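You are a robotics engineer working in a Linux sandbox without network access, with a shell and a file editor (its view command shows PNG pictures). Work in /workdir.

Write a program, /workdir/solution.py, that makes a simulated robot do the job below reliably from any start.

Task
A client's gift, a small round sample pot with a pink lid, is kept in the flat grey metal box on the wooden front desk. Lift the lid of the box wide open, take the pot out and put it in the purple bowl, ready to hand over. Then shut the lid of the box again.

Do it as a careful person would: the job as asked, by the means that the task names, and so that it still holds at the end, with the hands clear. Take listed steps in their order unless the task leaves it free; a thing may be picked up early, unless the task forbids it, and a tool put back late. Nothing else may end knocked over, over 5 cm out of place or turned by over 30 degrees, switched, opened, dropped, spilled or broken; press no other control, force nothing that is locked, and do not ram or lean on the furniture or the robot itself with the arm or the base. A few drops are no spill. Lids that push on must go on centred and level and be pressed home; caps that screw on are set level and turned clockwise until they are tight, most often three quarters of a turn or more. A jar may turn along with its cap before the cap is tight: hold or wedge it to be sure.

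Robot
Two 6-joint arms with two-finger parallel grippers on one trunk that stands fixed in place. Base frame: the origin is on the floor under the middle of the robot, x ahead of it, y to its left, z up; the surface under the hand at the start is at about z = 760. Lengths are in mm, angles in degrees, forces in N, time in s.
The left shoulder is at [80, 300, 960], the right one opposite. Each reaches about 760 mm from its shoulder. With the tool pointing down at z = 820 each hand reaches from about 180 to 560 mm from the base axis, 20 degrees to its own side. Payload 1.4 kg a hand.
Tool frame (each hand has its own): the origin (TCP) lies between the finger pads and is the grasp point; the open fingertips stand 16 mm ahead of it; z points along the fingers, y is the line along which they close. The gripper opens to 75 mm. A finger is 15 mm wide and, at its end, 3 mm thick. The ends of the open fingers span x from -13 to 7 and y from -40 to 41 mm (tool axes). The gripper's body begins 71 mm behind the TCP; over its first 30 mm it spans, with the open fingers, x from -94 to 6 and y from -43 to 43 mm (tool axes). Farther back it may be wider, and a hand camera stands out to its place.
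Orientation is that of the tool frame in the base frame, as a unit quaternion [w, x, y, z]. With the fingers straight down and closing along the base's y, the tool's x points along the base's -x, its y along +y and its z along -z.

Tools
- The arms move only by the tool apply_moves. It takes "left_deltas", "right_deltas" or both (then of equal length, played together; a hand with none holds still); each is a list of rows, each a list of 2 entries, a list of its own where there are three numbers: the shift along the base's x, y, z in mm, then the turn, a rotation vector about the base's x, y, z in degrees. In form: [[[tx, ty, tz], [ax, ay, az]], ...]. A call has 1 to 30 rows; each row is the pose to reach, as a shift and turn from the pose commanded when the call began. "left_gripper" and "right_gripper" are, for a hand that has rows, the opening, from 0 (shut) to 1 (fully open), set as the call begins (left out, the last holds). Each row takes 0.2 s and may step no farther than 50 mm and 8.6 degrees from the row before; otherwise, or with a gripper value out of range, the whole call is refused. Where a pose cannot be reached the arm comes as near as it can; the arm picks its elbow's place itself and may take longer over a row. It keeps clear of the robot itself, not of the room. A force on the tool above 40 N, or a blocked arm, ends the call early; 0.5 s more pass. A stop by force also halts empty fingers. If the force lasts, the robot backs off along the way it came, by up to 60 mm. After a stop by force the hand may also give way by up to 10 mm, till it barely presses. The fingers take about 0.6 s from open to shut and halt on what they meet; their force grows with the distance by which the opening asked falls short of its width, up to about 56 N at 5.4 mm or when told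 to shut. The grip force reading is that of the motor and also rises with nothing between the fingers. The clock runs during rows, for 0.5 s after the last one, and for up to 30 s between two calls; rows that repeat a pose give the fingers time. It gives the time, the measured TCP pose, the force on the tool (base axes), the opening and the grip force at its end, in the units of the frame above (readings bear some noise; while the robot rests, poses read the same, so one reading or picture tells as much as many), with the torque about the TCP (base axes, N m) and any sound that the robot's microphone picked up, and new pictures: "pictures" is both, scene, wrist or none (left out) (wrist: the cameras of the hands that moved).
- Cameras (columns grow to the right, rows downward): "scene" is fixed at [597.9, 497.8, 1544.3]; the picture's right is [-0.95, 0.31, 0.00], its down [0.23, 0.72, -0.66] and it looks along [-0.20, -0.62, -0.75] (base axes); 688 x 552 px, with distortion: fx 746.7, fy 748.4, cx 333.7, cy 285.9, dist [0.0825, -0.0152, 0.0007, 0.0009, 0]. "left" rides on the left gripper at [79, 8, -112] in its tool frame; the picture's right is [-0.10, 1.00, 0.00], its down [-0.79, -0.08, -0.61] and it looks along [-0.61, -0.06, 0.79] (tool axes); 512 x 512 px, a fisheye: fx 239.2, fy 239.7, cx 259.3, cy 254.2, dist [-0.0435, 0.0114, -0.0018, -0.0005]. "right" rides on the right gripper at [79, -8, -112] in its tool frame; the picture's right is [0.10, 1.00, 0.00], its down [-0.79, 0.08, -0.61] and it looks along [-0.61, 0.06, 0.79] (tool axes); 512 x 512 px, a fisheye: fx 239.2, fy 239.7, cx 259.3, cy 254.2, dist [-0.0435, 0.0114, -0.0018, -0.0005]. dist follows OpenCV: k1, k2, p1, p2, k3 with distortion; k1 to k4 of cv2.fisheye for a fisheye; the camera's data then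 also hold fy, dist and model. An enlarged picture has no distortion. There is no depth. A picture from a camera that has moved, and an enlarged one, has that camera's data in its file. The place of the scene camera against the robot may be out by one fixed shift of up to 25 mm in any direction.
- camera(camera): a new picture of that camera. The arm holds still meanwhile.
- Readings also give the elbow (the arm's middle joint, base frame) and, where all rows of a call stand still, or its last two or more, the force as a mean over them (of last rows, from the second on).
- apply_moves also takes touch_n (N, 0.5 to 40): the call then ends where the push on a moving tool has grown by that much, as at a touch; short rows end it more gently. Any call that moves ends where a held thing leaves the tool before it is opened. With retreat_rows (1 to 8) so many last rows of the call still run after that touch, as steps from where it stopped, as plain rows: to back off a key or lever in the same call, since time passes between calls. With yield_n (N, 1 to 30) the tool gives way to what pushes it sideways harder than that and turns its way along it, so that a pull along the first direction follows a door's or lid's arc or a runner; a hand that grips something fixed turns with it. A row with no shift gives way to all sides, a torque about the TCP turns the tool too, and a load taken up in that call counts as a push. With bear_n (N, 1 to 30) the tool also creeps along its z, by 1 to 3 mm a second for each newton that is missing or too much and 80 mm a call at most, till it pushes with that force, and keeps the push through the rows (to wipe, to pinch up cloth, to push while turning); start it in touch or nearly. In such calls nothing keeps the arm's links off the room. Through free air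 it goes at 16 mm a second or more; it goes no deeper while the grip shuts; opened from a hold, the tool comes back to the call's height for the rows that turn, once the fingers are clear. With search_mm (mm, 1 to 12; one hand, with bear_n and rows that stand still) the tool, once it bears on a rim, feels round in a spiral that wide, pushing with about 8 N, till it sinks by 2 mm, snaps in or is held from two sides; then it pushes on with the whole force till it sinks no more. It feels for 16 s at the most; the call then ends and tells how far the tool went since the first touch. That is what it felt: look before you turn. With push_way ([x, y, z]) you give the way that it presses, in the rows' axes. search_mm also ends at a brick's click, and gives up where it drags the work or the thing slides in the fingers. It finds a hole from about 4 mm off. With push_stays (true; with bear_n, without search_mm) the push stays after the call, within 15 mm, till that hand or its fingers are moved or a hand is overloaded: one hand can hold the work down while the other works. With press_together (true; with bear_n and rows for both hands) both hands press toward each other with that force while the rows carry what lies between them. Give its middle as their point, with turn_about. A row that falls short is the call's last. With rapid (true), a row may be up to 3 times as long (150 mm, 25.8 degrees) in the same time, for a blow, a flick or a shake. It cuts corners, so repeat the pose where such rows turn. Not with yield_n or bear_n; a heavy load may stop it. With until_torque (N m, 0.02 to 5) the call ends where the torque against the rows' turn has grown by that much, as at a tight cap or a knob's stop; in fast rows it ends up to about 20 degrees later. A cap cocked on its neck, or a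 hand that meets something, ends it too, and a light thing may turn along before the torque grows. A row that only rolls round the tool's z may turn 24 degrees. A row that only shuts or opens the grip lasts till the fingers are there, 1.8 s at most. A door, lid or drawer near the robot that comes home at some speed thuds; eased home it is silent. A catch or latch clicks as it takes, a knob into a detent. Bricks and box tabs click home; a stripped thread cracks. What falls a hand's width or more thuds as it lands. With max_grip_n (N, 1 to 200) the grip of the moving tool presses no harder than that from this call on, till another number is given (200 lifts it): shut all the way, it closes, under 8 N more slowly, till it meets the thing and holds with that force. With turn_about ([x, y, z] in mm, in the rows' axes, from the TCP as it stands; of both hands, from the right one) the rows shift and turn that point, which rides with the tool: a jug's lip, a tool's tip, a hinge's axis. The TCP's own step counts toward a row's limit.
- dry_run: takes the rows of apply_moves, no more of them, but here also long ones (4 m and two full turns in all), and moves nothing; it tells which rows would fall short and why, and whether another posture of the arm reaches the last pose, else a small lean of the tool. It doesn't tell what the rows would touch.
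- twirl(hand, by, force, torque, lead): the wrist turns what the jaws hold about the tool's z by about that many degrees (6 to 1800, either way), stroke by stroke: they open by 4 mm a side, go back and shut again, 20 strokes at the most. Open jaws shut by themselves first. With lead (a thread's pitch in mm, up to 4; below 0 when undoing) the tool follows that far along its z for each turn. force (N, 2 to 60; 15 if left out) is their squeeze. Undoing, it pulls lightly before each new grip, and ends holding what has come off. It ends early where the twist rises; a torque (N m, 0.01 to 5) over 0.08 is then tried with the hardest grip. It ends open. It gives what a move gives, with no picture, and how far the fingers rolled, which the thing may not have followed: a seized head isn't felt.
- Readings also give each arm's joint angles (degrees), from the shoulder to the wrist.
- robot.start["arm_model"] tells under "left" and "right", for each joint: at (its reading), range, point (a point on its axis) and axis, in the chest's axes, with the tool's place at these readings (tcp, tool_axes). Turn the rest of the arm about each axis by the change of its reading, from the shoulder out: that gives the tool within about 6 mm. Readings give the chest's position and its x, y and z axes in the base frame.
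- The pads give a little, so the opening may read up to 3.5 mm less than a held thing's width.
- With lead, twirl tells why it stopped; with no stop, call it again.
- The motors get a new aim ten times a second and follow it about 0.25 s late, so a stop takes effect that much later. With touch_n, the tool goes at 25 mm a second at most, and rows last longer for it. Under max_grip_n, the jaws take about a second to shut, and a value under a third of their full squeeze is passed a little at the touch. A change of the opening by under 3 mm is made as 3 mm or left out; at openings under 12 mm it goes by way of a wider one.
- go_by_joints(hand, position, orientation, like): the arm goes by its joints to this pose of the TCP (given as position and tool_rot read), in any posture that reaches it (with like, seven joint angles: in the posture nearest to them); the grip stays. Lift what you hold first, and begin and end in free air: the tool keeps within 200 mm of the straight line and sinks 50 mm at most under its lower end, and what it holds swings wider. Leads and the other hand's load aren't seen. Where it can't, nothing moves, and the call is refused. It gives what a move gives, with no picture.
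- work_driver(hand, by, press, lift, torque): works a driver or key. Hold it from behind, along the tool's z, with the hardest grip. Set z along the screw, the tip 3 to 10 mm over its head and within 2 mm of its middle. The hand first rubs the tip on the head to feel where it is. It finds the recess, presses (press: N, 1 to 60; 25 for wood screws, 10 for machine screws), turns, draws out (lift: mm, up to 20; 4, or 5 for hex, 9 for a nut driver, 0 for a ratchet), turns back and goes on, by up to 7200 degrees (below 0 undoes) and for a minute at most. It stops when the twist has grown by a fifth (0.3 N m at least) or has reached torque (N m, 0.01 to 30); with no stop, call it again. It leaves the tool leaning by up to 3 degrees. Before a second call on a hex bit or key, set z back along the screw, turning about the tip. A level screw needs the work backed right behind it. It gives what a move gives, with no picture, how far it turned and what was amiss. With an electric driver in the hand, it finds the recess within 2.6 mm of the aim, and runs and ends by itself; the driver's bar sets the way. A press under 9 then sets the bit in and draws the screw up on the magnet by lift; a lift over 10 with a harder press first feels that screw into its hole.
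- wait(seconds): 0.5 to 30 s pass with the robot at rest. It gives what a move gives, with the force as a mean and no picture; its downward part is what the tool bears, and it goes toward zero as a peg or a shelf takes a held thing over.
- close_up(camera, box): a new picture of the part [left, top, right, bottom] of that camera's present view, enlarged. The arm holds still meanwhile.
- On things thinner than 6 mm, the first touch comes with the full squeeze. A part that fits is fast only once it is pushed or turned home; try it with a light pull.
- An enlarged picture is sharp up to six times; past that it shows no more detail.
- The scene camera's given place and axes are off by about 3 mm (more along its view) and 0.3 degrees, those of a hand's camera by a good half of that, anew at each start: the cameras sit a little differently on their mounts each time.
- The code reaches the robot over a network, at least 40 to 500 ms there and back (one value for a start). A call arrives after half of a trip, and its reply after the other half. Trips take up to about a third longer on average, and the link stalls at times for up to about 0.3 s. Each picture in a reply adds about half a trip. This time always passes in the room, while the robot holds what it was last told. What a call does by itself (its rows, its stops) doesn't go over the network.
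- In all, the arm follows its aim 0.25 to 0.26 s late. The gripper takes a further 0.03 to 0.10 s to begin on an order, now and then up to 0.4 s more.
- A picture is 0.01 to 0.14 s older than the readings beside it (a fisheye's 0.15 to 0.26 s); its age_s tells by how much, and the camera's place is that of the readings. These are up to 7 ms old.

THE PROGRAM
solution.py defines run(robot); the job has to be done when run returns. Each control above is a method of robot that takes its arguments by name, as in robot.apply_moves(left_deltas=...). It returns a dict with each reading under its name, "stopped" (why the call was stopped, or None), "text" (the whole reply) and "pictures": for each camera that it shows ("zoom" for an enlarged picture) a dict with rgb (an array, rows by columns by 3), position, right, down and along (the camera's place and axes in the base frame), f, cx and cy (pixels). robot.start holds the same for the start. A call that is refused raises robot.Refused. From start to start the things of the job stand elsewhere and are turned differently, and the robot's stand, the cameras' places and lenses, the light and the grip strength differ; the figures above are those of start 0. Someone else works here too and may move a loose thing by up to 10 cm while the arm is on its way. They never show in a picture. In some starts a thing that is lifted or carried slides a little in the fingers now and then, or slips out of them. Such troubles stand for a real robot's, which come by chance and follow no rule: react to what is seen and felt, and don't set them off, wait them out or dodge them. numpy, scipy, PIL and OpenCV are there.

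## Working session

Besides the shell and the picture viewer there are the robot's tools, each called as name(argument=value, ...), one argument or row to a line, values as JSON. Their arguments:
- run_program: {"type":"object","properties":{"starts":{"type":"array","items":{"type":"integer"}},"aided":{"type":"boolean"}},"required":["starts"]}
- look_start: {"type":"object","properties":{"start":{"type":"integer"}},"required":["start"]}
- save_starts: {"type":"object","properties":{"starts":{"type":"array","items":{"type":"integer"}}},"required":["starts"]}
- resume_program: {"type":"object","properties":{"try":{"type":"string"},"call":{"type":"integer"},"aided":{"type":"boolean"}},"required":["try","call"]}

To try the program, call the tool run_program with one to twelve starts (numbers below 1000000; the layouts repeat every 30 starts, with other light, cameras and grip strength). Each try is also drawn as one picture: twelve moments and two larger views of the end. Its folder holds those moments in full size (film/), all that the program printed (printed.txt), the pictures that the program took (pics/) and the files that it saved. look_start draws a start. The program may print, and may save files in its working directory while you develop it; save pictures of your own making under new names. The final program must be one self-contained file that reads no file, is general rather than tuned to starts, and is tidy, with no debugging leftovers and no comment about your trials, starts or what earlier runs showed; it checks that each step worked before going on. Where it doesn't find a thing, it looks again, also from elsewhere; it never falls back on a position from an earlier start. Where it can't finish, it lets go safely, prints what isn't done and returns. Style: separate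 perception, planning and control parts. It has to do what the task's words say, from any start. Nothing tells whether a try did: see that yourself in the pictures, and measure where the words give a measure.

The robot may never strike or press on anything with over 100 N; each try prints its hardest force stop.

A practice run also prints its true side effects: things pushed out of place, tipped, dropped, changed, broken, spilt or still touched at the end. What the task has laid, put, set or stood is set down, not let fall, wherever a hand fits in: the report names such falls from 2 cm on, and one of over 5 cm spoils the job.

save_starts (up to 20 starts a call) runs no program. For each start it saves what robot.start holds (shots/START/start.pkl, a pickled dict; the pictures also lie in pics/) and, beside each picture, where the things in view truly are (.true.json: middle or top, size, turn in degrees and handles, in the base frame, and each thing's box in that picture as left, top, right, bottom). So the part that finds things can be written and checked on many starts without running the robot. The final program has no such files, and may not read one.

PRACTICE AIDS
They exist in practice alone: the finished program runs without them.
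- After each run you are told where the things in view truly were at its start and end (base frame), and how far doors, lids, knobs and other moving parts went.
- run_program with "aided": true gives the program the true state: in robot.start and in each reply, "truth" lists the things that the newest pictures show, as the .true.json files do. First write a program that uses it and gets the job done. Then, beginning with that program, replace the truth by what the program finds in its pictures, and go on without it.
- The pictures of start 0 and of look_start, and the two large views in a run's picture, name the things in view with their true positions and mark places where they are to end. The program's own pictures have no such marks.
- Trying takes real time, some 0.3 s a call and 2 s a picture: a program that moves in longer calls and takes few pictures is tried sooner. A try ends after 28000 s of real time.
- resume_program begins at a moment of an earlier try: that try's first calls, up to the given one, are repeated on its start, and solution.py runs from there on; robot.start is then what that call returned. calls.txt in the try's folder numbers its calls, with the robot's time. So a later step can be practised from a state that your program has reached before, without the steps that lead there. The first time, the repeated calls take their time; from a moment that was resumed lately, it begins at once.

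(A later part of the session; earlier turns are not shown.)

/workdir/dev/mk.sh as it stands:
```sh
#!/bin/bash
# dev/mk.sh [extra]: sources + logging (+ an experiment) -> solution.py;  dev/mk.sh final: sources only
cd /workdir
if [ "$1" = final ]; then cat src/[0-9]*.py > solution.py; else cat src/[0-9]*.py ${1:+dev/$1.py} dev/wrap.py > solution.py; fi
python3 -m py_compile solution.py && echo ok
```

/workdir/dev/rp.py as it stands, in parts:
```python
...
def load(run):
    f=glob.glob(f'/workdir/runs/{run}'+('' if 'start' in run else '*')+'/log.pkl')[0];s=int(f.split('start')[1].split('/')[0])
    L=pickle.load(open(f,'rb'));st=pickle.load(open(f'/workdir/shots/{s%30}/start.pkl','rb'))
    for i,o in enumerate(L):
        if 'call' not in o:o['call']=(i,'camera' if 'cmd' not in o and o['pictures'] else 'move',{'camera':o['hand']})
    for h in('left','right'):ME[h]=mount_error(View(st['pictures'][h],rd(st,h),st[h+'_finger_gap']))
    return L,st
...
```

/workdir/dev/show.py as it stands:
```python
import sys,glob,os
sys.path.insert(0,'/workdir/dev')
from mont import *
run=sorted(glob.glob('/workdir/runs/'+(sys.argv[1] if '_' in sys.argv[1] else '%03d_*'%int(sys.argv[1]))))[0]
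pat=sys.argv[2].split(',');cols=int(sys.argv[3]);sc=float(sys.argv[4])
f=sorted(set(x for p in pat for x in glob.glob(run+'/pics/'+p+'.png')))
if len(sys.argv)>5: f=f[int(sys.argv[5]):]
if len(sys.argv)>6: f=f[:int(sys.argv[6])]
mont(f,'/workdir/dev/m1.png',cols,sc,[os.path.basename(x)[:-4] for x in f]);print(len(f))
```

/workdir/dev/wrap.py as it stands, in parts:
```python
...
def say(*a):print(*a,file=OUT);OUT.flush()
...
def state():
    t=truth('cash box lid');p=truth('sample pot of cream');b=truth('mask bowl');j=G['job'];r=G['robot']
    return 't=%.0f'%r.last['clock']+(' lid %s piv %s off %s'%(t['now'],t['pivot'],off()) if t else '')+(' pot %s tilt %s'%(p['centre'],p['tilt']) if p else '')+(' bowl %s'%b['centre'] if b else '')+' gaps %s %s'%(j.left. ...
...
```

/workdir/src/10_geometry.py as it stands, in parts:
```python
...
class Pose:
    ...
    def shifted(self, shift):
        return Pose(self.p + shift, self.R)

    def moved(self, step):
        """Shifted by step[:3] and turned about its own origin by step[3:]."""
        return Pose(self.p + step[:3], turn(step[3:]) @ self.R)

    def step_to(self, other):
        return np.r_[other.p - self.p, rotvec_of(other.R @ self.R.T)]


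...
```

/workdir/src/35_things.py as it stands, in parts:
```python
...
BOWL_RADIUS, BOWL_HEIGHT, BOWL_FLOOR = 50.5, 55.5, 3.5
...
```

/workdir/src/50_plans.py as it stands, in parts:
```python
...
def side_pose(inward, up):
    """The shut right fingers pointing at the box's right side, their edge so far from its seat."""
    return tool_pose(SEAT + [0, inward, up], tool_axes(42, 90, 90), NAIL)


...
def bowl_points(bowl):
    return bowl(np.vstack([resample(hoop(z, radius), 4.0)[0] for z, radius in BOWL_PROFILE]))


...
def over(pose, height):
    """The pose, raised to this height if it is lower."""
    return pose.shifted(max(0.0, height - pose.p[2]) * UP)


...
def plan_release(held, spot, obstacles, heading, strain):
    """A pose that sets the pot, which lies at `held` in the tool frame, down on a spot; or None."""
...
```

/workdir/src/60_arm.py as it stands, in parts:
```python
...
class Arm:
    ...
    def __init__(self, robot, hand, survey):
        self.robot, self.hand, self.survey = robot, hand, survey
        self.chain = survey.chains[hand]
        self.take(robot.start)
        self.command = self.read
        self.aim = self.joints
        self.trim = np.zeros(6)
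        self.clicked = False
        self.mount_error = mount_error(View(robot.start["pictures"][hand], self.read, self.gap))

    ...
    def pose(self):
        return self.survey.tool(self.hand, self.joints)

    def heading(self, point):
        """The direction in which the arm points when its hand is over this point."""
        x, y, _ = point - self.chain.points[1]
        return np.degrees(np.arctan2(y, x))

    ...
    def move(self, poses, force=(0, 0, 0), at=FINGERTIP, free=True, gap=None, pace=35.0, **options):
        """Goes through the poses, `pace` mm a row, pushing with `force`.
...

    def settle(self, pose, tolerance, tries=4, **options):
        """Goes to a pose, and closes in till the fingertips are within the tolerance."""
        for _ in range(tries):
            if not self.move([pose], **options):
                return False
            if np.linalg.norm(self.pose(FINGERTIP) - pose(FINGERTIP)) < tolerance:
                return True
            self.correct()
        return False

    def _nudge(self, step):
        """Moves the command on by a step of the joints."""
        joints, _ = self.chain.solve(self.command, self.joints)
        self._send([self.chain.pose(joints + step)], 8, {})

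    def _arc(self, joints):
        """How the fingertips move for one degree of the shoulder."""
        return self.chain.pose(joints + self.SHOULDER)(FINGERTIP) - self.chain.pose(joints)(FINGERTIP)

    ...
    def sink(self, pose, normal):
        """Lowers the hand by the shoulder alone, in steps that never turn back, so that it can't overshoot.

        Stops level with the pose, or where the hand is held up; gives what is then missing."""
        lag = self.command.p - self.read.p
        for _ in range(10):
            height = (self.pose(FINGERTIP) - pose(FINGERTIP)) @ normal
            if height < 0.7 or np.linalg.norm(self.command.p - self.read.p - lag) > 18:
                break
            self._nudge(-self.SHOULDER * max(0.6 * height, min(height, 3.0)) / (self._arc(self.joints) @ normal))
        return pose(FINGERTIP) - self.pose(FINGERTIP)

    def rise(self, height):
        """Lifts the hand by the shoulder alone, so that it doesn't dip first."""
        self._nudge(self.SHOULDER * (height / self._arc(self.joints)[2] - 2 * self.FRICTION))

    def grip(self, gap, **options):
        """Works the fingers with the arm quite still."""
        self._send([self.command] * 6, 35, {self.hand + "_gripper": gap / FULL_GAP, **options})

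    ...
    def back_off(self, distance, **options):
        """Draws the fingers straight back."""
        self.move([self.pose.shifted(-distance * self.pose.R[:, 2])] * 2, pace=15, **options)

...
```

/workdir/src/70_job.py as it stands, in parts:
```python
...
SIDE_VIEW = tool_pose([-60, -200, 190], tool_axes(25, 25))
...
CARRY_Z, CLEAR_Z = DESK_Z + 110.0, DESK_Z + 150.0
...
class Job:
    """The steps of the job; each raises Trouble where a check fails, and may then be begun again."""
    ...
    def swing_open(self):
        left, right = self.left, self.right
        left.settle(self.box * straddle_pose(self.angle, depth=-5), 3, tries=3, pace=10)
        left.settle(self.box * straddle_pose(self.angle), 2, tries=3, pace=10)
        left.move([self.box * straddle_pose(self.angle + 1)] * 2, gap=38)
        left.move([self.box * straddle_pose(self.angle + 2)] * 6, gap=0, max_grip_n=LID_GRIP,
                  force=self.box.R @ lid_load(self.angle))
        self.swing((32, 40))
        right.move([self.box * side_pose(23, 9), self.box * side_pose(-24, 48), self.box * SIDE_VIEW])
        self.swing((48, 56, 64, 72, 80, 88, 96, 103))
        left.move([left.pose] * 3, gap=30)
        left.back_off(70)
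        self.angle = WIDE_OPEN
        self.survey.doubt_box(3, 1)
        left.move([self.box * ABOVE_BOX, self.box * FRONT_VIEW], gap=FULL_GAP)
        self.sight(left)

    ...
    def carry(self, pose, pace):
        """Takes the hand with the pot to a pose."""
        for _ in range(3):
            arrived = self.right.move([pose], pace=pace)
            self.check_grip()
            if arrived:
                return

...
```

run_program(
  starts=[11,7],
  aided=true,
)

```text
start 11: the program ran to its end; ended at 304 s after 220 calls; force stops 0; side effects: none; picture: runs/030_start11/film.png
truly, at the start (base frame, mm): cash box lid middle [578.0, 121.0, 836.0], turned to -0.0 degrees (shut 0.0, open 105.0); mask bowl middle [542.0, -210.0, 788.0], turned 1.0 degrees; gift card middle [470.0, -310.0, 760.0], turned -100.0 degrees; body tape measure middle [466.0, 350.0, 768.0], turned -180.0 degrees; tube of hand cream middle [570.0, 350.0, 825.0], turned -100.0 degrees; cash box middle [580.0, 121.0, 786.0], turned -90.0 degrees; dust cloth middle [512.0, 548.0, 763.0], its own corners [[422.0, 660.0, 763.0], [399.0, 464.0, 764.0], [596.0, 440.0, 764.0], [619.0, 636.0, 764.0]], 100% lying open; receipt printer feed button middle [699.0, -325.0, 891.0], slid to -0.0 (shut 0.0, open 2.0); card reader middle [584.0, 88.0, 804.0], turned 180.0 degrees; front desk right top drawer middle [540.0, -450.0, 621.0], slid to 0.0 (shut 0.0, open 343.0); front desk left top drawer middle [540.0, 490.0, 621.0], slid to 0.0 (shut 0.0, open 343.0); receipt printer middle [770.0, -280.0, 824.0], turned -90.0 degrees; aroma diffuser power switch middle [675.0, -546.0, 786.0], turned to -7.0 degrees (shut -7.0, open 7.0); receipt printer paper lid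 middle [795.0, -280.0, 879.0], turned to -0.0 degrees (shut 0.0, open 95.0); aroma diffuser lid middle [753.0, -520.0, 879.0], turned to -0.0 degrees (shut 0.0, open 100.0); aroma diffuser middle [746.0, -520.0, 815.0], turned -90.0 degrees
truly, at the end (base frame, mm): cash box lid middle [578.0, 123.0, 836.0], turned to -0.0 degrees (shut 0.0, open 105.0); sample pot of cream middle [537.0, -212.0, 773.0], turned 148.0 degrees; mask bowl middle [542.0, -210.0, 788.0], turned 1.0 degrees; body tape measure middle [466.0, 350.0, 768.0], turned -180.0 degrees; gift card middle [470.0, -310.0, 760.0], turned -100.0 degrees; tube of hand cream middle [570.0, 350.0, 825.0], turned -100.0 degrees; dust cloth middle [512.0, 548.0, 763.0], its own corners [[422.0, 660.0, 763.0], [399.0, 464.0, 764.0], [596.0, 440.0, 764.0], [619.0, 636.0, 764.0]], 100% lying open; cash box middle [581.0, 123.0, 786.0], turned -91.0 degrees; receipt printer middle [770.0, -280.0, 824.0], turned -90.0 degrees; receipt printer paper lid middle [795.0, -280.0, 879.0], turned to -0.0 degrees (shut 0.0, open 95.0); front desk left top drawer middle [540.0, 490.0, 621.0], slid to 0.0 (shut 0.0, open 343.0); front desk right top drawer middle [540.0, -450.0, 621.0], slid to 0.0 (shut 0.0, open 343.0); aroma diffuser power switch middle [675.0, -546.0, 786.0], turned to -7.0 degrees (shut -7.0, open 7.0); aroma diffuser lid middle [753.0, -520.0, 879.0], turned to -0.0 degrees (shut 0.0, open 100.0)
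truly, parts that move: cash box lid turns from 0 (shut) to 105 (open) degrees: -0 at the start, -0 to 105 on the way, -0 at the end; receipt printer feed button slides from 0 (shut) to 2 (open) mm: -0 at the start, -0 to -0 on the way, -0 at the end; front desk right top drawer slides from 0 (shut) to 343 (open) mm: 0 at the start, 0 to 0 on the way, 0 at the end; front desk left top drawer slides from 0 (shut) to 343 (open) mm: 0 at the start, 0 to 0 on the way, 0 at the end; aroma diffuser power switch turns from -7 (shut) to 7 (open) degrees: -7 at the start, -7 to -7 on the way, -7 at the end; receipt printer paper lid turns from 0 (shut) to 95 (open) degrees: -0 at the start, -0 to -0 on the way, -0 at the end; aroma diffuser lid turns from 0 (shut) to 100 (open) degrees: -0 at the start, -0 to -0 on the way, -0 at the end; card reader enter key slides from 0 (shut) to 2 (open) mm: -0 at the start, -0 to -0 on the way, -0 at the end
Trouble: the fingers missed the pot

start 7: the program ran to its end; ended at 300 s after 198 calls; force stops 0; side effects: none; picture: runs/030_start7/film.png
truly, at the start (base frame, mm): cash box lid middle [578.0, 121.0, 836.0], turned to -0.0 degrees (shut 0.0, open 105.0); mask bowl middle [495.0, -171.0, 788.0], turned 52.0 degrees; gift card middle [470.0, -310.0, 760.0], turned -100.0 degrees; body tape measure middle [466.0, 350.0, 768.0], turned -180.0 degrees; tube of hand cream middle [570.0, 350.0, 825.0], turned -100.0 degrees; cash box middle [580.0, 121.0, 786.0], turned -90.0 degrees; receipt printer feed button middle [699.0, -325.0, 891.0], slid to -0.0 (shut 0.0, open 2.0); dust cloth middle [512.0, 548.0, 763.0], its own corners [[422.0, 660.0, 763.0], [399.0, 464.0, 764.0], [596.0, 440.0, 764.0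], [619.0, 636.0, 764.0]], 100% lying open; card reader middle [584.0, 88.0, 804.0], turned 180.0 degrees; front desk right top drawer middle [540.0, -450.0, 621.0], slid to 0.0 (shut 0.0, open 343.0); front desk left top drawer middle [540.0, 490.0, 621.0], slid to 0.0 (shut 0.0, open 343.0); receipt printer middle [770.0, -280.0, 824.0], turned -90.0 degrees; aroma diffuser power switch middle [675.0, -546.0, 786.0], turned to -7.0 degrees (shut -7.0, open 7.0); receipt printer paper lid middle [795.0, -280.0, 879.0], turned to -0.0 degrees (shut 0.0, open 95.0); aroma diffuser lid middle [753.0, -520.0, 879.0], turned to -0.0 degrees (shut 0.0, open 100.0); aroma diffuser middle [746.0, -520.0, 815.0], turned -90.0 degrees
truly, at the end (base frame, mm): cash box lid middle [578.0, 124.0, 836.0], turned to -0.0 degrees (shut 0.0, open 105.0); sample pot of cream middle [491.0, -172.0, 773.0], turned 137.0 degrees; mask bowl middle [495.0, -171.0, 788.0], turned 52.0 degrees; body tape measure middle [466.0, 350.0, 768.0], turned -180.0 degrees; gift card middle [470.0, -310.0, 760.0], turned -100.0 degrees; tube of hand cream middle [570.0, 350.0, 825.0], turned -100.0 degrees; receipt printer feed button middle [699.0, -325.0, 891.0], slid to -0.0 (shut 0.0, open 2.0); dust cloth middle [512.0, 548.0, 763.0], its own corners [[422.0, 660.0, 763.0], [399.0, 464.0, 764.0], [596.0, 440.0, 764.0], [619.0, 636.0, 764.0]], 100% lying open; cash box middle [580.0, 124.0, 786.0], turned -91.0 degrees; receipt printer middle [770.0, -280.0, 824.0], turned -90.0 degrees; receipt printer paper lid middle [795.0, -280.0, 879.0], turned to -0.0 degrees (shut 0.0, open 95.0); front desk right top drawer middle [540.0, -450.0, 621.0], slid to 0.0 (shut 0.0, open 343.0); aroma diffuser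 power switch middle [675.0, -546.0, 786.0], turned to -7.0 degrees (shut -7.0, open 7.0); front desk left top drawer middle [540.0, 490.0, 621.0], slid to 0.0 (shut 0.0, open 343.0)
truly, parts that move: cash box lid turns from 0 (shut) to 105 (open) degrees: -0 at the start, -0 to 105 on the way, -0 at the end; receipt printer feed button slides from 0 (shut) to 2 (open) mm: -0 at the start, -0 to -0 on the way, -0 at the end; front desk right top drawer slides from 0 (shut) to 343 (open) mm: 0 at the start, 0 to 0 on the way, 0 at the end; front desk left top drawer slides from 0 (shut) to 343 (open) mm: 0 at the start, 0 to 0 on the way, 0 at the end; aroma diffuser power switch turns from -7 (shut) to 7 (open) degrees: -7 at the start, -7 to -7 on the way, -7 at the end; receipt printer paper lid turns from 0 (shut) to 95 (open) degrees: -0 at the start, -0 to -0 on the way, -0 at the end; aroma diffuser lid turns from 0 (shut) to 100 (open) degrees: -0 at the start, -0 to -0 on the way, -0 at the end; card reader five key slides from 0 (shut) to 2 (open) mm: -0 at the start, -0 to -0 on the way, -0 at the end
```

```bash
cd /workdir && grep -h "grip \|follow_pot\|FAILED\|HEARD\|nudge\|STOP" runs/030_start11/dev.txt runs/030_start7/dev.txt | cut -c1-130 | sed 's/\. / /g; s/  */ /g'
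```

```text
 107 follow_pot [ 0.9 -0.9 0.7] [-1.4 1.9 9.7] share 0.79 cpu 0.5
 109 nudge [-9 11 -3 18 1 2.] [-10 14 -12 22 -3 -4.] [ 3.8 -12.6 -14.5]
 110 nudge [ 2 -4 9 -5 5 5.] [ 1 1 -1 0 1 2.] [-0.4 0.4 -0.3]
 113 follow_pot [ 2 -1.8 0.6] [-1.4 1.9 9.7] share 0.77 cpu 0.5
 114 nudge [-1 -2 7 -4 2 3.] [-0 0 13 -3 1 1.] [-2.8 -3.5 -8.9]
 115 nudge [-0 -2 -6 -1 2 2.] [ 1 -0 2 -2 5 3.] [-0 -0.4 -0.7]
 116 nudge [-1 -2 -8 1 -3 -1.] [-0 -2 -5 -7 1 4.] [3.6 3.2 7.3]
 117 nudge [-1 -0 -3 8 -4 -5.] [-1 1 -1 7 -4 -2.] [-1.7 -1.4 -2.3]
 118 nudge [ 0 12 0 0 0 0.] [-0 1 -4 2 0 -0.] [0.7 0.2 1.4]
 119 nudge [ 0 13 0 0 0 0.] [-0 10 -1 0 -0 0.] [ -1.5 -1.3 -10.9]
 120 nudge [ -0 -38 -0 -0 -0 -0.] [ 1 -17 -5 6 1 -1.] [ 1.7 3.1 20.4]
 120 pick FAILED Trouble('the fingers missed the pot') t=157 lid 105.0 piv [667.0, 122.0, 814.0] off [-8.7 -1.8 0.2] pot [562.0, 
 146 follow_pot [ 1 -1 0.4] [-1.1 2.5 9.6] share 0.85 cpu 0.6
 148 nudge [-0 18 -8 4 1 1.] [-0 14 -7 0 2 0.] [ 0.2 -0.5 -11.1]
 151 follow_pot [ 1.5 -1.7 -0.2] [-1.1 2.5 9.6] share 0.90 cpu 0.6
 152 nudge [ 0 17 0 0 0 0.] [ 1 14 6 -4 1 1.] [ -3.4 -2.2 -19.5]
 153 nudge [0 7 0 0 0 0.] [ -1 16 -14 8 0 1.] [ -0.1 -1.9 -11.2]
 154 nudge [0 2 0 0 0 0.] [ 0 1 5 -4 -0 -2.] [-0.8 -0.8 -4 ]
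 154 grip 0 elbow 41 axes z [ 5.9 4.1 -6.9] tip-pot [1.4 1 6.5]
 156 nudge [ -0 -39 -0 -0 -0 -0.] [ -0 -20 -9 6 1 1.] [ 4.7 3.8 26.8]
 163 nudge [ 0 14 2 -6 1 0.] [ 1 14 9 -15 1 1.] [ -2.5 -0.1 -13.8]
 164 nudge [ 0 16 0 0 0 0.] [-1 16 1 1 -1 0.] [ -5.3 -1.8 -13.8]
 165 nudge [0 6 0 0 0 0.] [-0 5 1 -2 1 -1.] [-1 -0.8 -4.1]
 166 nudge [0 4 0 0 0 0.] [ 2 5 -1 1 1 0.] [-1.5 0.8 -3.4]
 167 nudge [0 2 0 0 0 0.] [-0 2 -0 1 -1 -0.] [-1 -0.4 -1.9]
 167 grip 43.0 elbow 89 axes z [ 4 0.8 -9.1] tip-pot [ 5.1 -0.7 3.6]
 169 nudge [ -0 -38 -0 -0 -0 -0.] [ -1 -24 -0 -1 0 1.] [ 8 1 20.3]
 HEARD 204 click
 STOP 85 stopped in row 2 (left hand): the held thing left the tool; the comman
 117 follow_pot [0.7 0.6 1 ] [-1.4 2 9.7] share 0.80 cpu 0.5
 119 nudge [-11 -6 38 -12 2 6.] [-10 -2 37 -10 1 4.] [ 0.8 -16.5 -22.2]
 122 follow_pot [ 1.7 -0.3 0.9] [-1.4 2 9.7] share 0.80 cpu 0.6
 123 nudge [-1 -2 -5 3 1 2.] [-1 -0 -0 1 1 0.] [ 0.7 -1.1 0.3]
 124 nudge [ 0 11 0 0 0 0.] [ 1 6 -14 11 1 1.] [0.3 0.8 0 ]
 125 nudge [ 0 11 0 0 0 0.] [ -1 7 10 -11 -1 -0.] [ -0.9 -1.5 -11.4]
 126 nudge [0 5 0 0 0 0.] [ 0 10 -6 2 2 1.] [-0.4 -0.4 -7 ]
 127 nudge [0 2 0 0 0 0.] [-0 4 -3 2 -0 -1.] [-0.2 -0.4 -3.2]
 127 grip 0 elbow 45 axes z [ 6 4.6 -6.6] tip-pot [1.8 2.5 8.6]
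 129 nudge [ -0 -39 -0 -0 -0 -0.] [ -1 -27 14 -5 0 1.] [ 2.6 1 22.4]
 136 nudge [-9 -1 24 -8 1 3.] [ -9 2 25 -16 2 -1.] [ -7 -10.2 -12.3]
 137 nudge [-1 -3 -1 8 -0 4.] [-1 -0 1 1 -0 2.] [-1.1 -0.7 -0.5]
 138 nudge [ 0 18 0 0 0 0.] [-1 13 2 0 -1 2.] [ -4.5 -2.1 -10.7]
 139 nudge [ 0 10 0 0 0 0.] [-1 12 -1 3 -1 -1.] [-4.1 -1.6 -9.3]
 140 nudge [0 4 0 0 0 0.] [ 0 1 1 -0 -0 -1.] [-0.6 0 -0.8]
 141 nudge [0 3 0 0 0 0.] [1 5 0 1 1 1.] [-2.2 -0.3 -4.4]
 141 grip 43.0 elbow 98 axes z [ 4 0.2 -9.2] tip-pot [0.3 1.4 2.8]
 143 nudge [ -0 -41 -0 -0 -0 -0.] [ 1 -27 -4 3 -1 0.] [ 8.9 3.5 22.7]
 HEARD 185 click
```

```bash
cd /workdir && python3 - <<'E'
s=open('src/60_arm.py').read()
s=s.replace("self.read.p - lag) > 18","self.read.p - lag) > 30")
s=s.replace('''        self._nudge(self.SHOULDER * (height / self._arc(self.joints)[2] - 2 * self.FRICTION))''','''        self._nudge(self.SHOULDER * (height / self._arc(self.joints)[2] - 3 * self.FRICTION))''')
s=s.replace('''    def settle(self''','''    def forget(self):
        """Drops what `correct` has learnt, which holds only for one place and load."""
        self.trim = np.zeros(6)

    def settle(self''')
s=s.replace('''        self.trim = np.zeros(6)
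        return self.pose''','''        self.forget()
        return self.pose''')
open('src/60_arm.py','w').write(s)
s=open('src/70_job.py').read()
s=s.replace('''        right.move([self.box * side_pose(23, 9), self.box * side_pose(-24, 48), self.box * SIDE_VIEW])
''','''        right.move([self.box * side_pose(23, 9), self.box * side_pose(-24, 48), self.box * SIDE_VIEW])
        right.forget()
''')
s=s.replace('''        left.back_off(70)
''','''        left.back_off(70)
        left.forget()
''')
open('src/70_job.py','w').write(s)
E
grep -n "swing_open\| pick \|set_down" runs/029_start16/dev.txt runs/029_start19/dev.txt runs/028_start4/dev.txt| cut -c1-100; python3 dev/show.py 029_start16 '*left' 3 0.9 9 6
```

```text
runs/029_start16/dev.txt:23:  85 swing_open t=105 lid 105.0 piv [567.0, 122.0, 814.0] off [-9.8 -3.1
runs/029_start16/dev.txt:36: 124 pick t=153 lid 105.0 piv [567.0, 122.0, 814.0] off [-10.1  -3.    0
runs/029_start16/dev.txt:39: 136 set_down t=168 lid 105.0 piv [567.0, 122.0, 814.0] off [-10.1  -3. 
runs/029_start19/dev.txt:25:  88 swing_open t=117 lid 105.0 piv [617.0, 173.0, 814.0] off [-3.3 -5.6
runs/029_start19/dev.txt:38: 127 pick t=178 lid 105.0 piv [617.0, 173.0, 814.0] off [-1.8 -4.8  0.2]
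runs/029_start19/dev.txt:41: 139 set_down t=196 lid 105.0 piv [617.0, 173.0, 814.0] off [-1.8 -4.8  
runs/028_start4/dev.txt:25:  96 swing_open t=137 lid 105.0 piv [617.0, 123.0, 814.0] off [-19.4   1.
runs/028_start4/dev.txt:38: 140 pick t=202 lid 105.0 piv [617.0, 123.0, 814.0] off [-14.6   6.3   0.
runs/028_start4/dev.txt:41: 152 set_down t=220 lid 105.0 piv [617.0, 123.0, 814.0] off [-14.6   6.3 
4
```

View /workdir/dev/m1.png

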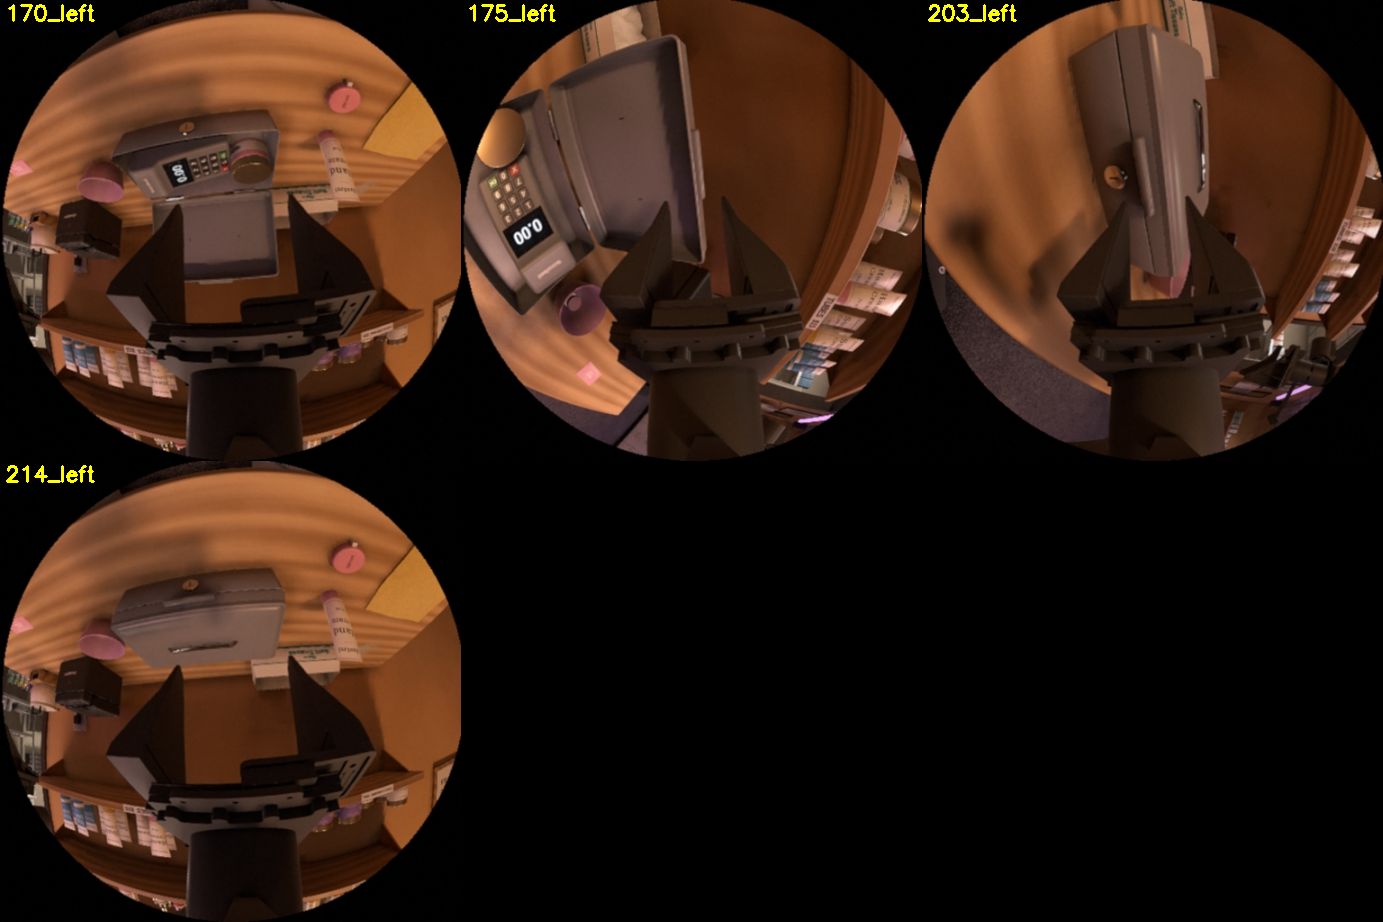

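```bash
cd /workdir && python3 - <<'E'
import json,glob
for s in (12,14,15,18,6,1,2,3):
    t=json.load(open(glob.glob(f'/workdir/shots/{s}/**/*scene.true.json',recursive=True)[0]))
    t=t if isinstance(t,list) else t.get('things',t)
    print(s,[(x['name'],x.get('centre')) for x in t if x['name'] in('mask bowl','cash box')])
E
```

```text
12 [('mask bowl', [462.0, -107.0, 788.0]), ('cash box', [530.0, 121.0, 786.0])]
14 [('mask bowl', [542.0, -114.0, 788.0]), ('cash box', [530.0, 121.0, 786.0])]
15 [('mask bowl', [434.0, -158.0, 788.0]), ('cash box', [480.0, 121.0, 786.0])]
18 [('mask bowl', [532.0, -207.0, 788.0]), ('cash box', [530.0, 121.0, 786.0])]
6 [('mask bowl', [451.0, -134.0, 788.0]), ('cash box', [530.0, 121.0, 786.0])]
1 [('mask bowl', [447.0, -90.0, 788.0]), ('cash box', [530.0, 121.0, 786.0])]
2 [('mask bowl', [406.0, -194.0, 788.0]), ('cash box', [480.0, 121.0, 786.0])]
3 [('mask bowl', [471.0, -179.0, 788.0]), ('cash box', [530.0, 121.0, 786.0])]
```

```bash
cd /workdir && cat > dev/e19.py <<'E'


# ---- practice only: let the pot go once during the carry, to exercise the recovery ----
_place0=Job.place
DROPPED=[]
def place(self):
    if not DROPPED:
        DROPPED.append(1);arm=self.right
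        bx=[x['centre'][0] for x in G['robot'].start['truth'] if x['name']=='mask bowl'][0]
        mode={462:'desk',542:'box',434:'desk2',532:'bowl',451:'edge',447:'box2',406:'desk',471:'bowl'}.get(int(bx),'desk')
        if mode!='box':self.carry(over(arm.pose,CARRY_Z),pace=15)
        spot=self.bowl([0,0,BOWL_FLOOR+1])
        rel=over(plan_release(self.held,spot,bowl_points(self.bowl),arm.heading(spot),arm.strain),CARRY_Z)
        share={'desk':.72,'desk2':.62,'bowl':1,'edge':.5,'box':0,'box2':.2}[mode]
        if share:self.carry(arm.pose.moved(share*arm.pose.step_to(rel)),pace=25)
        if mode=='desk':self.carry(arm.pose.shifted([-55,0,0]),pace=25)
        arm.grip(45);arm.grip(0);say('DROP',mode,state())
    _place0(self)
Job.place=place
E
dev/mk.sh e19
```

```text
ok
```

run_program(
  starts=[12,14,15,18],
  aided=true,
)

```text
start 12: the program ran to its end; ended at 374 s after 249 calls; force stops 0; side effects: none; picture: runs/031_start12/film.png
truly, at the start (base frame, mm): cash box lid middle [528.0, 121.0, 836.0], turned to -0.0 degrees (shut 0.0, open 105.0); mask bowl middle [462.0, -107.0, 788.0], turned -95.0 degrees; gift card middle [420.0, -310.0, 760.0], turned -100.0 degrees; body tape measure middle [416.0, 350.0, 768.0], turned -180.0 degrees; tube of hand cream middle [520.0, 350.0, 825.0], turned -100.0 degrees; cash box middle [530.0, 121.0, 786.0], turned -90.0 degrees; receipt printer feed button middle [649.0, -325.0, 891.0], slid to -0.0 (shut 0.0, open 2.0); card reader middle [534.0, 88.0, 804.0], turned 180.0 degrees; dust cloth middle [462.0, 548.0, 763.0], its own corners [[372.0, 660.0, 763.0], [349.0, 464.0, 764.0], [546.0, 440.0, 764.0], [569.0, 636.0, 764.0]], 100% lying open; receipt printer middle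 [720.0, -280.0, 824.0], turned -90.0 degrees; aroma diffuser power switch middle [625.0, -546.0, 786.0], turned to -7.0 degrees (shut -7.0, open 7.0); receipt printer paper lid middle [745.0, -280.0, 879.0], turned to -0.0 degrees (shut 0.0, open 95.0); aroma diffuser lid middle [703.0, -520.0, 879.0], turned to -0.0 degrees (shut 0.0, open 100.0); aroma diffuser middle [696.0, -520.0, 815.0], turned -90.0 degrees; tissue box middle [770.0, 320.0, 796.0], turned -88.0 degrees
truly, at the end (base frame, mm): cash box lid middle [528.0, 123.0, 836.0], turned to -0.0 degrees (shut 0.0, open 105.0); sample pot of cream middle [461.0, -108.0, 773.0], turned 73.0 degrees; mask bowl middle [462.0, -107.0, 788.0], turned -94.0 degrees; tube of hand cream middle [520.0, 350.0, 825.0], turned -100.0 degrees; body tape measure middle [416.0, 350.0, 768.0], turned -180.0 degrees; gift card middle [420.0, -310.0, 760.0], turned -100.0 degrees; receipt printer feed button middle [649.0, -325.0, 891.0], slid to -0.0 (shut 0.0, open 2.0); dust cloth middle [462.0, 548.0, 763.0], its own corners [[372.0, 660.0, 763.0], [349.0, 464.0, 764.0], [546.0, 440.0, 764.0], [569.0, 636.0, 764.0]], 100% lying open; cash box middle [530.0, 123.0, 786.0], turned -91.0 degrees; receipt printer paper lid middle [745.0, -280.0, 879.0], turned to -0.0 degrees (shut 0.0, open 95.0); receipt printer middle [720.0, -280.0, 824.0], turned -90.0 degrees; aroma diffuser power switch middle [625.0, -546.0, 786.0], turned to -7.0 degrees (shut -7.0, open 7.0); jar of night cream middle [746.0, 348.0, 1185.0], turned -75.0 degrees; aroma diffuser lid middle [703.0, -520.0, 879.0], turned to -0.0 degrees (shut 0.0, open 100.0); jar of sugar scrub middle [748.0, 267.0, 1185.0], turned -74.0 degrees; tube of foot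 balm middle [733.0, -339.0, 1225.0], turned -85.0 degrees
truly, parts that move: cash box lid turns from 0 (shut) to 105 (open) degrees: -0 at the start, -0 to 105 on the way, -0 at the end; receipt printer feed button slides from 0 (shut) to 2 (open) mm: -0 at the start, -0 to -0 on the way, -0 at the end; aroma diffuser power switch turns from -7 (shut) to 7 (open) degrees: -7 at the start, -7 to -7 on the way, -7 at the end; receipt printer paper lid turns from 0 (shut) to 95 (open) degrees: -0 at the start, -0 to -0 on the way, -0 at the end; aroma diffuser lid turns from 0 (shut) to 100 (open) degrees: -0 at the start, -0 to -0 on the way, -0 at the end; front desk right top drawer slides from 0 (shut) to 343 (open) mm: 0 at the start, 0 to 0 on the way, 0 at the end; front desk left top drawer slides from 0 (shut) to 343 (open) mm: 0 at the start, 0 to 0 on the way, 0 at the end; card reader enter key slides from 0 (shut) to 2 (open) mm: -0 at the start, -0 to -0 on the way, -0 at the end
Trouble: the pot slipped out of the fingers

start 14: the program ran to its end; ended at 522 s after 380 calls; force stops 0; side effects: none; picture: runs/031_start14/film.png
truly, at the start (base frame, mm): cash box lid middle [528.0, 121.0, 836.0], turned to -0.0 degrees (shut 0.0, open 105.0); mask bowl middle [542.0, -114.0, 788.0], turned -61.0 degrees; gift card middle [420.0, -310.0, 760.0], turned -100.0 degrees; body tape measure middle [416.0, 350.0, 768.0], turned -180.0 degrees; tube of hand cream middle [520.0, 350.0, 825.0], turned -100.0 degrees; cash box middle [530.0, 121.0, 786.0], turned -90.0 degrees; receipt printer feed button middle [649.0, -325.0, 891.0], slid to -0.0 (shut 0.0, open 2.0); card reader middle [534.0, 88.0, 804.0], turned 180.0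 degrees; dust cloth middle [462.0, 548.0, 763.0], its own corners [[372.0, 660.0, 763.0], [349.0, 464.0, 764.0], [546.0, 440.0, 764.0], [569.0, 636.0, 764.0]], 100% lying open; front desk right top drawer middle [490.0, -450.0, 621.0], slid to 0.0 (shut 0.0, open 343.0); receipt printer middle [720.0, -280.0, 824.0], turned -90.0 degrees; front desk left top drawer middle [490.0, 490.0, 621.0], slid to 0.0 (shut 0.0, open 343.0); aroma diffuser power switch middle [625.0, -546.0, 786.0], turned to -7.0 degrees (shut -7.0, open 7.0); receipt printer paper lid middle [745.0, -280.0, 879.0], turned to -0.0 degrees (shut 0.0, open 95.0); aroma diffuser lid middle [703.0, -520.0, 879.0], turned to -0.0 degrees (shut 0.0, open 100.0); aroma diffuser middle [696.0, -520.0, 815.0], turned -90.0 degrees
truly, at the end (base frame, mm): cash box lid middle [528.0, 123.0, 836.0], turned to -0.0 degrees (shut 0.0, open 105.0); sample pot of cream middle [496.0, 196.0, 779.0], turned -162.0 degrees; mask bowl middle [477.0, -77.0, 788.0], turned -63.0 degrees; tube of hand cream middle [520.0, 350.0, 825.0], turned -100.0 degrees; body tape measure middle [416.0, 350.0, 768.0], turned -180.0 degrees; gift card middle [420.0, -310.0, 760.0], turned -100.0 degrees; lid of the jar of sugar scrub middle [546.0, 209.0, 813.0], turned -172.0 degrees; receipt printer feed button middle [649.0, -325.0, 891.0], slid to -0.0 (shut 0.0, open 2.0); jar of sugar scrub middle [545.0, 208.0, 790.0], turned -172.0 degrees; card reader enter key middle [519.0, 165.0, 792.0], slid to -0.0 (shut 0.0, open 2.0); card reader cancel key middle [552.0, 164.0, 797.0], slid to -0.0 (shut 0.0, open 2.0); card reader five key middle [534.0, 133.0, 802.0], slid to -0.0 (shut 0.0, open 2.0); dust cloth middle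 [462.0, 548.0, 763.0], its own corners [[372.0, 660.0, 763.0], [349.0, 464.0, 764.0], [546.0, 440.0, 764.0], [569.0, 636.0, 764.0]], 100% lying open; cash box middle [530.0, 123.0, 786.0], turned -90.0 degrees; card reader middle [533.0, 91.0, 799.0], turned 179.0 degrees; receipt printer paper lid middle [745.0, -280.0, 879.0], turned to -0.0 degrees (shut 0.0, open 95.0)
truly, parts that move: cash box lid turns from 0 (shut) to 105 (open) degrees: -0 at the start, -0 to 105 on the way, -0 at the end; receipt printer feed button slides from 0 (shut) to 2 (open) mm: -0 at the start, -0 to -0 on the way, -0 at the end; front desk right top drawer slides from 0 (shut) to 343 (open) mm: 0 at the start, 0 to 0 on the way, 0 at the end; front desk left top drawer slides from 0 (shut) to 343 (open) mm: 0 at the start, 0 to 0 on the way, 0 at the end; aroma diffuser power switch turns from -7 (shut) to 7 (open) degrees: -7 at the start, -7 to -7 on the way, -7 at the end; receipt printer paper lid turns from 0 (shut) to 95 (open) degrees: -0 at the start, -0 to -0 on the way, -0 at the end; aroma diffuser lid turns from 0 (shut) to 100 (open) degrees: -0 at the start, -0 to -0 on the way, -0 at the end; card reader five key slides from 0 (shut) to 2 (open) mm: -0 at the start, -0 to -0 on the way, -0 at the end
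Trouble: the pot slipped out of the fingers
Trouble: the hand can't get at the pot
Trouble: the hand can't get at the pot
Trouble: the hand can't get at the pot
Trouble: the hand can't get at the pot
Trouble: the hand can't get at the pot
Not done: the pot isn't in the bowl.

start 15: the program ran to its end; ended at 314 s after 249 calls; force stops 0; side effects: none; picture: runs/031_start15/film.png
truly, at the start (base frame, mm): cash box lid middle [478.0, 121.0, 836.0], turned to -0.0 degrees (shut 0.0, open 105.0); mask bowl middle [434.0, -158.0, 788.0], turned 26.0 degrees; tube of hand cream middle [470.0, 350.0, 825.0], turned -100.0 degrees; gift card middle [370.0, -310.0, 760.0], turned -100.0 degrees; body tape measure middle [366.0, 350.0, 768.0], turned -180.0 degrees; receipt printer feed button middle [599.0, -325.0, 891.0], slid to -0.0 (shut 0.0, open 2.0); cash box middle [480.0, 121.0, 786.0], turned -90.0 degrees; card reader middle [484.0, 88.0, 804.0], turned 180.0 degrees; dust cloth middle [412.0, 548.0, 763.0], its own corners [[322.0, 660.0, 763.0], [299.0, 464.0, 764.0], [496.0, 440.0, 764.0], [519.0, 636.0, 764.0]], 100% lying open; receipt printer middle [670.0, -280.0, 824.0], turned -90.0 degrees; receipt printer paper lid middle [695.0, -280.0, 879.0], turned to -0.0 degrees (shut 0.0, open 95.0); front desk right top drawer middle [440.0, -450.0, 621.0], slid to 0.0 (shut 0.0, open 343.0); aroma diffuser power switch middle [575.0, -546.0, 786.0], turned to -7.0 degrees (shut -7.0, open 7.0); aroma diffuser lid middle [653.0, -520.0, 879.0], turned to -0.0 degrees (shut 0.0, open 100.0); aroma diffuser middle [646.0, -520.0, 815.0], turned -90.0 degrees; tissue box middle [720.0, 320.0, 796.0], turned -88.0 degrees
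truly, at the end (base frame, mm): cash box lid middle [480.0, 125.0, 836.0], turned to -0.0 degrees (shut 0.0, open 105.0); sample pot of cream middle [380.0, -152.0, 773.0], turned 97.0 degrees; mask bowl middle [381.0, -151.0, 788.0], turned 26.0 degrees; tube of hand cream middle [470.0, 350.0, 825.0], turned -100.0 degrees; body tape measure middle [366.0, 350.0, 768.0], turned -180.0 degrees; gift card middle [370.0, -310.0, 760.0], turned -100.0 degrees; receipt printer feed button middle [599.0, -325.0, 891.0], slid to -0.0 (shut 0.0, open 2.0); cash box middle [482.0, 125.0, 786.0], turned -91.0 degrees; dust cloth middle [412.0, 548.0, 763.0], its own corners [[322.0, 660.0, 763.0], [299.0, 464.0, 764.0], [496.0, 440.0, 764.0], [519.0, 636.0, 764.0]], 100% lying open; receipt printer paper lid middle [695.0, -280.0, 879.0], turned to -0.0 degrees (shut 0.0, open 95.0); receipt printer middle [670.0, -280.0, 824.0], turned -90.0 degrees; jar of night cream middle [696.0, 348.0, 1185.0], turned -75.0 degrees; jar of sugar scrub middle [698.0, 267.0, 1185.0], turned -74.0 degrees; tube of foot balm middle [683.0, -339.0, 1225.0], turned -85.0 degrees; aroma diffuser lid middle [653.0, -520.0, 879.0], turned to -0.0 degrees (shut 0.0, open 100.0); jar of night cream middle [697.0, 428.0, 1185.0], turned -83.0 degrees
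truly, parts that move: cash box lid turns from 0 (shut) to 105 (open) degrees: -0 at the start, -0 to 105 on the way, -0 at the end; receipt printer feed button slides from 0 (shut) to 2 (open) mm: -0 at the start, -0 to -0 on the way, -0 at the end; receipt printer paper lid turns from 0 (shut) to 95 (open) degrees: -0 at the start, -0 to -0 on the way, -0 at the end; front desk right top drawer slides from 0 (shut) to 343 (open) mm: 0 at the start, 0 to 0 on the way, 0 at the end; aroma diffuser power switch turns from -7 (shut) to 7 (open) degrees: -7 at the start, -7 to -7 on the way, -7 at the end; aroma diffuser lid turns from 0 (shut) to 100 (open) degrees: -0 at the start, -0 to -0 on the way, -0 at the end; front desk left top drawer slides from 0 (shut) to 343 (open) mm: 0 at the start, 0 to 0 on the way, 0 at the end; card reader five key slides from 0 (shut) to 2 (open) mm: -0 at the start, -0 to -0 on the way, -0 at the end
Trouble: the pot slipped out of the fingers

start 18: the program ran to its end; ended at 297 s after 179 calls; force stops 0; side effects: none; picture: runs/031_start18/film.png
truly, at the start (base frame, mm): cash box lid middle [528.0, 121.0, 836.0], turned to -0.0 degrees (shut 0.0, open 105.0); mask bowl middle [532.0, -207.0, 788.0], turned 173.0 degrees; gift card middle [420.0, -310.0, 760.0], turned -100.0 degrees; body tape measure middle [416.0, 350.0, 768.0], turned -180.0 degrees; tube of hand cream middle [520.0, 350.0, 825.0], turned -100.0 degrees; cash box middle [530.0, 121.0, 786.0], turned -90.0 degrees; receipt printer feed button middle [649.0, -325.0, 891.0], slid to -0.0 (shut 0.0, open 2.0); card reader middle [534.0, 88.0, 804.0], turned 180.0 degrees; dust cloth middle [462.0, 548.0, 763.0], its own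 corners [[372.0, 660.0, 763.0], [349.0, 464.0, 764.0], [546.0, 440.0, 764.0], [569.0, 636.0, 764.0]], 100% lying open; receipt printer middle [720.0, -280.0, 824.0], turned -90.0 degrees; receipt printer paper lid middle [745.0, -280.0, 879.0], turned to -0.0 degrees (shut 0.0, open 95.0); aroma diffuser power switch middle [625.0, -546.0, 786.0], turned to -7.0 degrees (shut -7.0, open 7.0); aroma diffuser lid middle [703.0, -520.0, 879.0], turned to -0.0 degrees (shut 0.0, open 100.0); aroma diffuser middle [696.0, -520.0, 815.0], turned -90.0 degrees; tissue box middle [770.0, 320.0, 796.0], turned -88.0 degrees
truly, at the end (base frame, mm): cash box lid middle [528.0, 124.0, 836.0], turned to -0.0 degrees (shut 0.0, open 105.0); sample pot of cream middle [529.0, -206.0, 773.0], turned 168.0 degrees; mask bowl middle [532.0, -207.0, 788.0], turned 173.0 degrees; tube of hand cream middle [520.0, 350.0, 825.0], turned -100.0 degrees; body tape measure middle [416.0, 350.0, 768.0], turned -180.0 degrees; gift card middle [420.0, -310.0, 760.0], turned -100.0 degrees; receipt printer feed button middle [649.0, -325.0, 891.0], slid to -0.0 (shut 0.0, open 2.0); dust cloth middle [462.0, 548.0, 763.0], its own corners [[372.0, 660.0, 763.0], [349.0, 464.0, 764.0], [546.0, 440.0, 764.0], [569.0, 636.0, 764.0]], 100% lying open; cash box middle [530.0, 124.0, 786.0], turned -91.0 degrees; receipt printer paper lid middle [745.0, -280.0, 879.0], turned to -0.0 degrees (shut 0.0, open 95.0); receipt printer middle [720.0, -280.0, 824.0], turned -90.0 degrees; jar of night cream middle [746.0, 348.0, 1185.0], turned -75.0 degrees; aroma diffuser power switch middle [625.0, -546.0, 786.0], turned to -7.0 degrees (shut -7.0, open 7.0); aroma diffuser lid middle [703.0, -520.0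, 879.0], turned to -0.0 degrees (shut 0.0, open 100.0); jar of sugar scrub middle [748.0, 267.0, 1185.0], turned -74.0 degrees; tube of foot balm middle [733.0, -339.0, 1225.0], turned -85.0 degrees
truly, parts that move: cash box lid turns from 0 (shut) to 105 (open) degrees: -0 at the start, -0 to 105 on the way, -0 at the end; receipt printer feed button slides from 0 (shut) to 2 (open) mm: -0 at the start, -0 to -0 on the way, -0 at the end; receipt printer paper lid turns from 0 (shut) to 95 (open) degrees: -0 at the start, -0 to -0 on the way, -0 at the end; aroma diffuser power switch turns from -7 (shut) to 7 (open) degrees: -7 at the start, -7 to -7 on the way, -7 at the end; aroma diffuser lid turns from 0 (shut) to 100 (open) degrees: -0 at the start, -0 to -0 on the way, -0 at the end; front desk right top drawer slides from 0 (shut) to 343 (open) mm: 0 at the start, 0 to 0 on the way, 0 at the end; front desk left top drawer slides from 0 (shut) to 343 (open) mm: 0 at the start, 0 to 0 on the way, 0 at the end; card reader enter key slides from 0 (shut) to 2 (open) mm: -0 at the start, -0 to -0 on the way, -0 at the end
Trouble: the pot slipped out of the fingers
```

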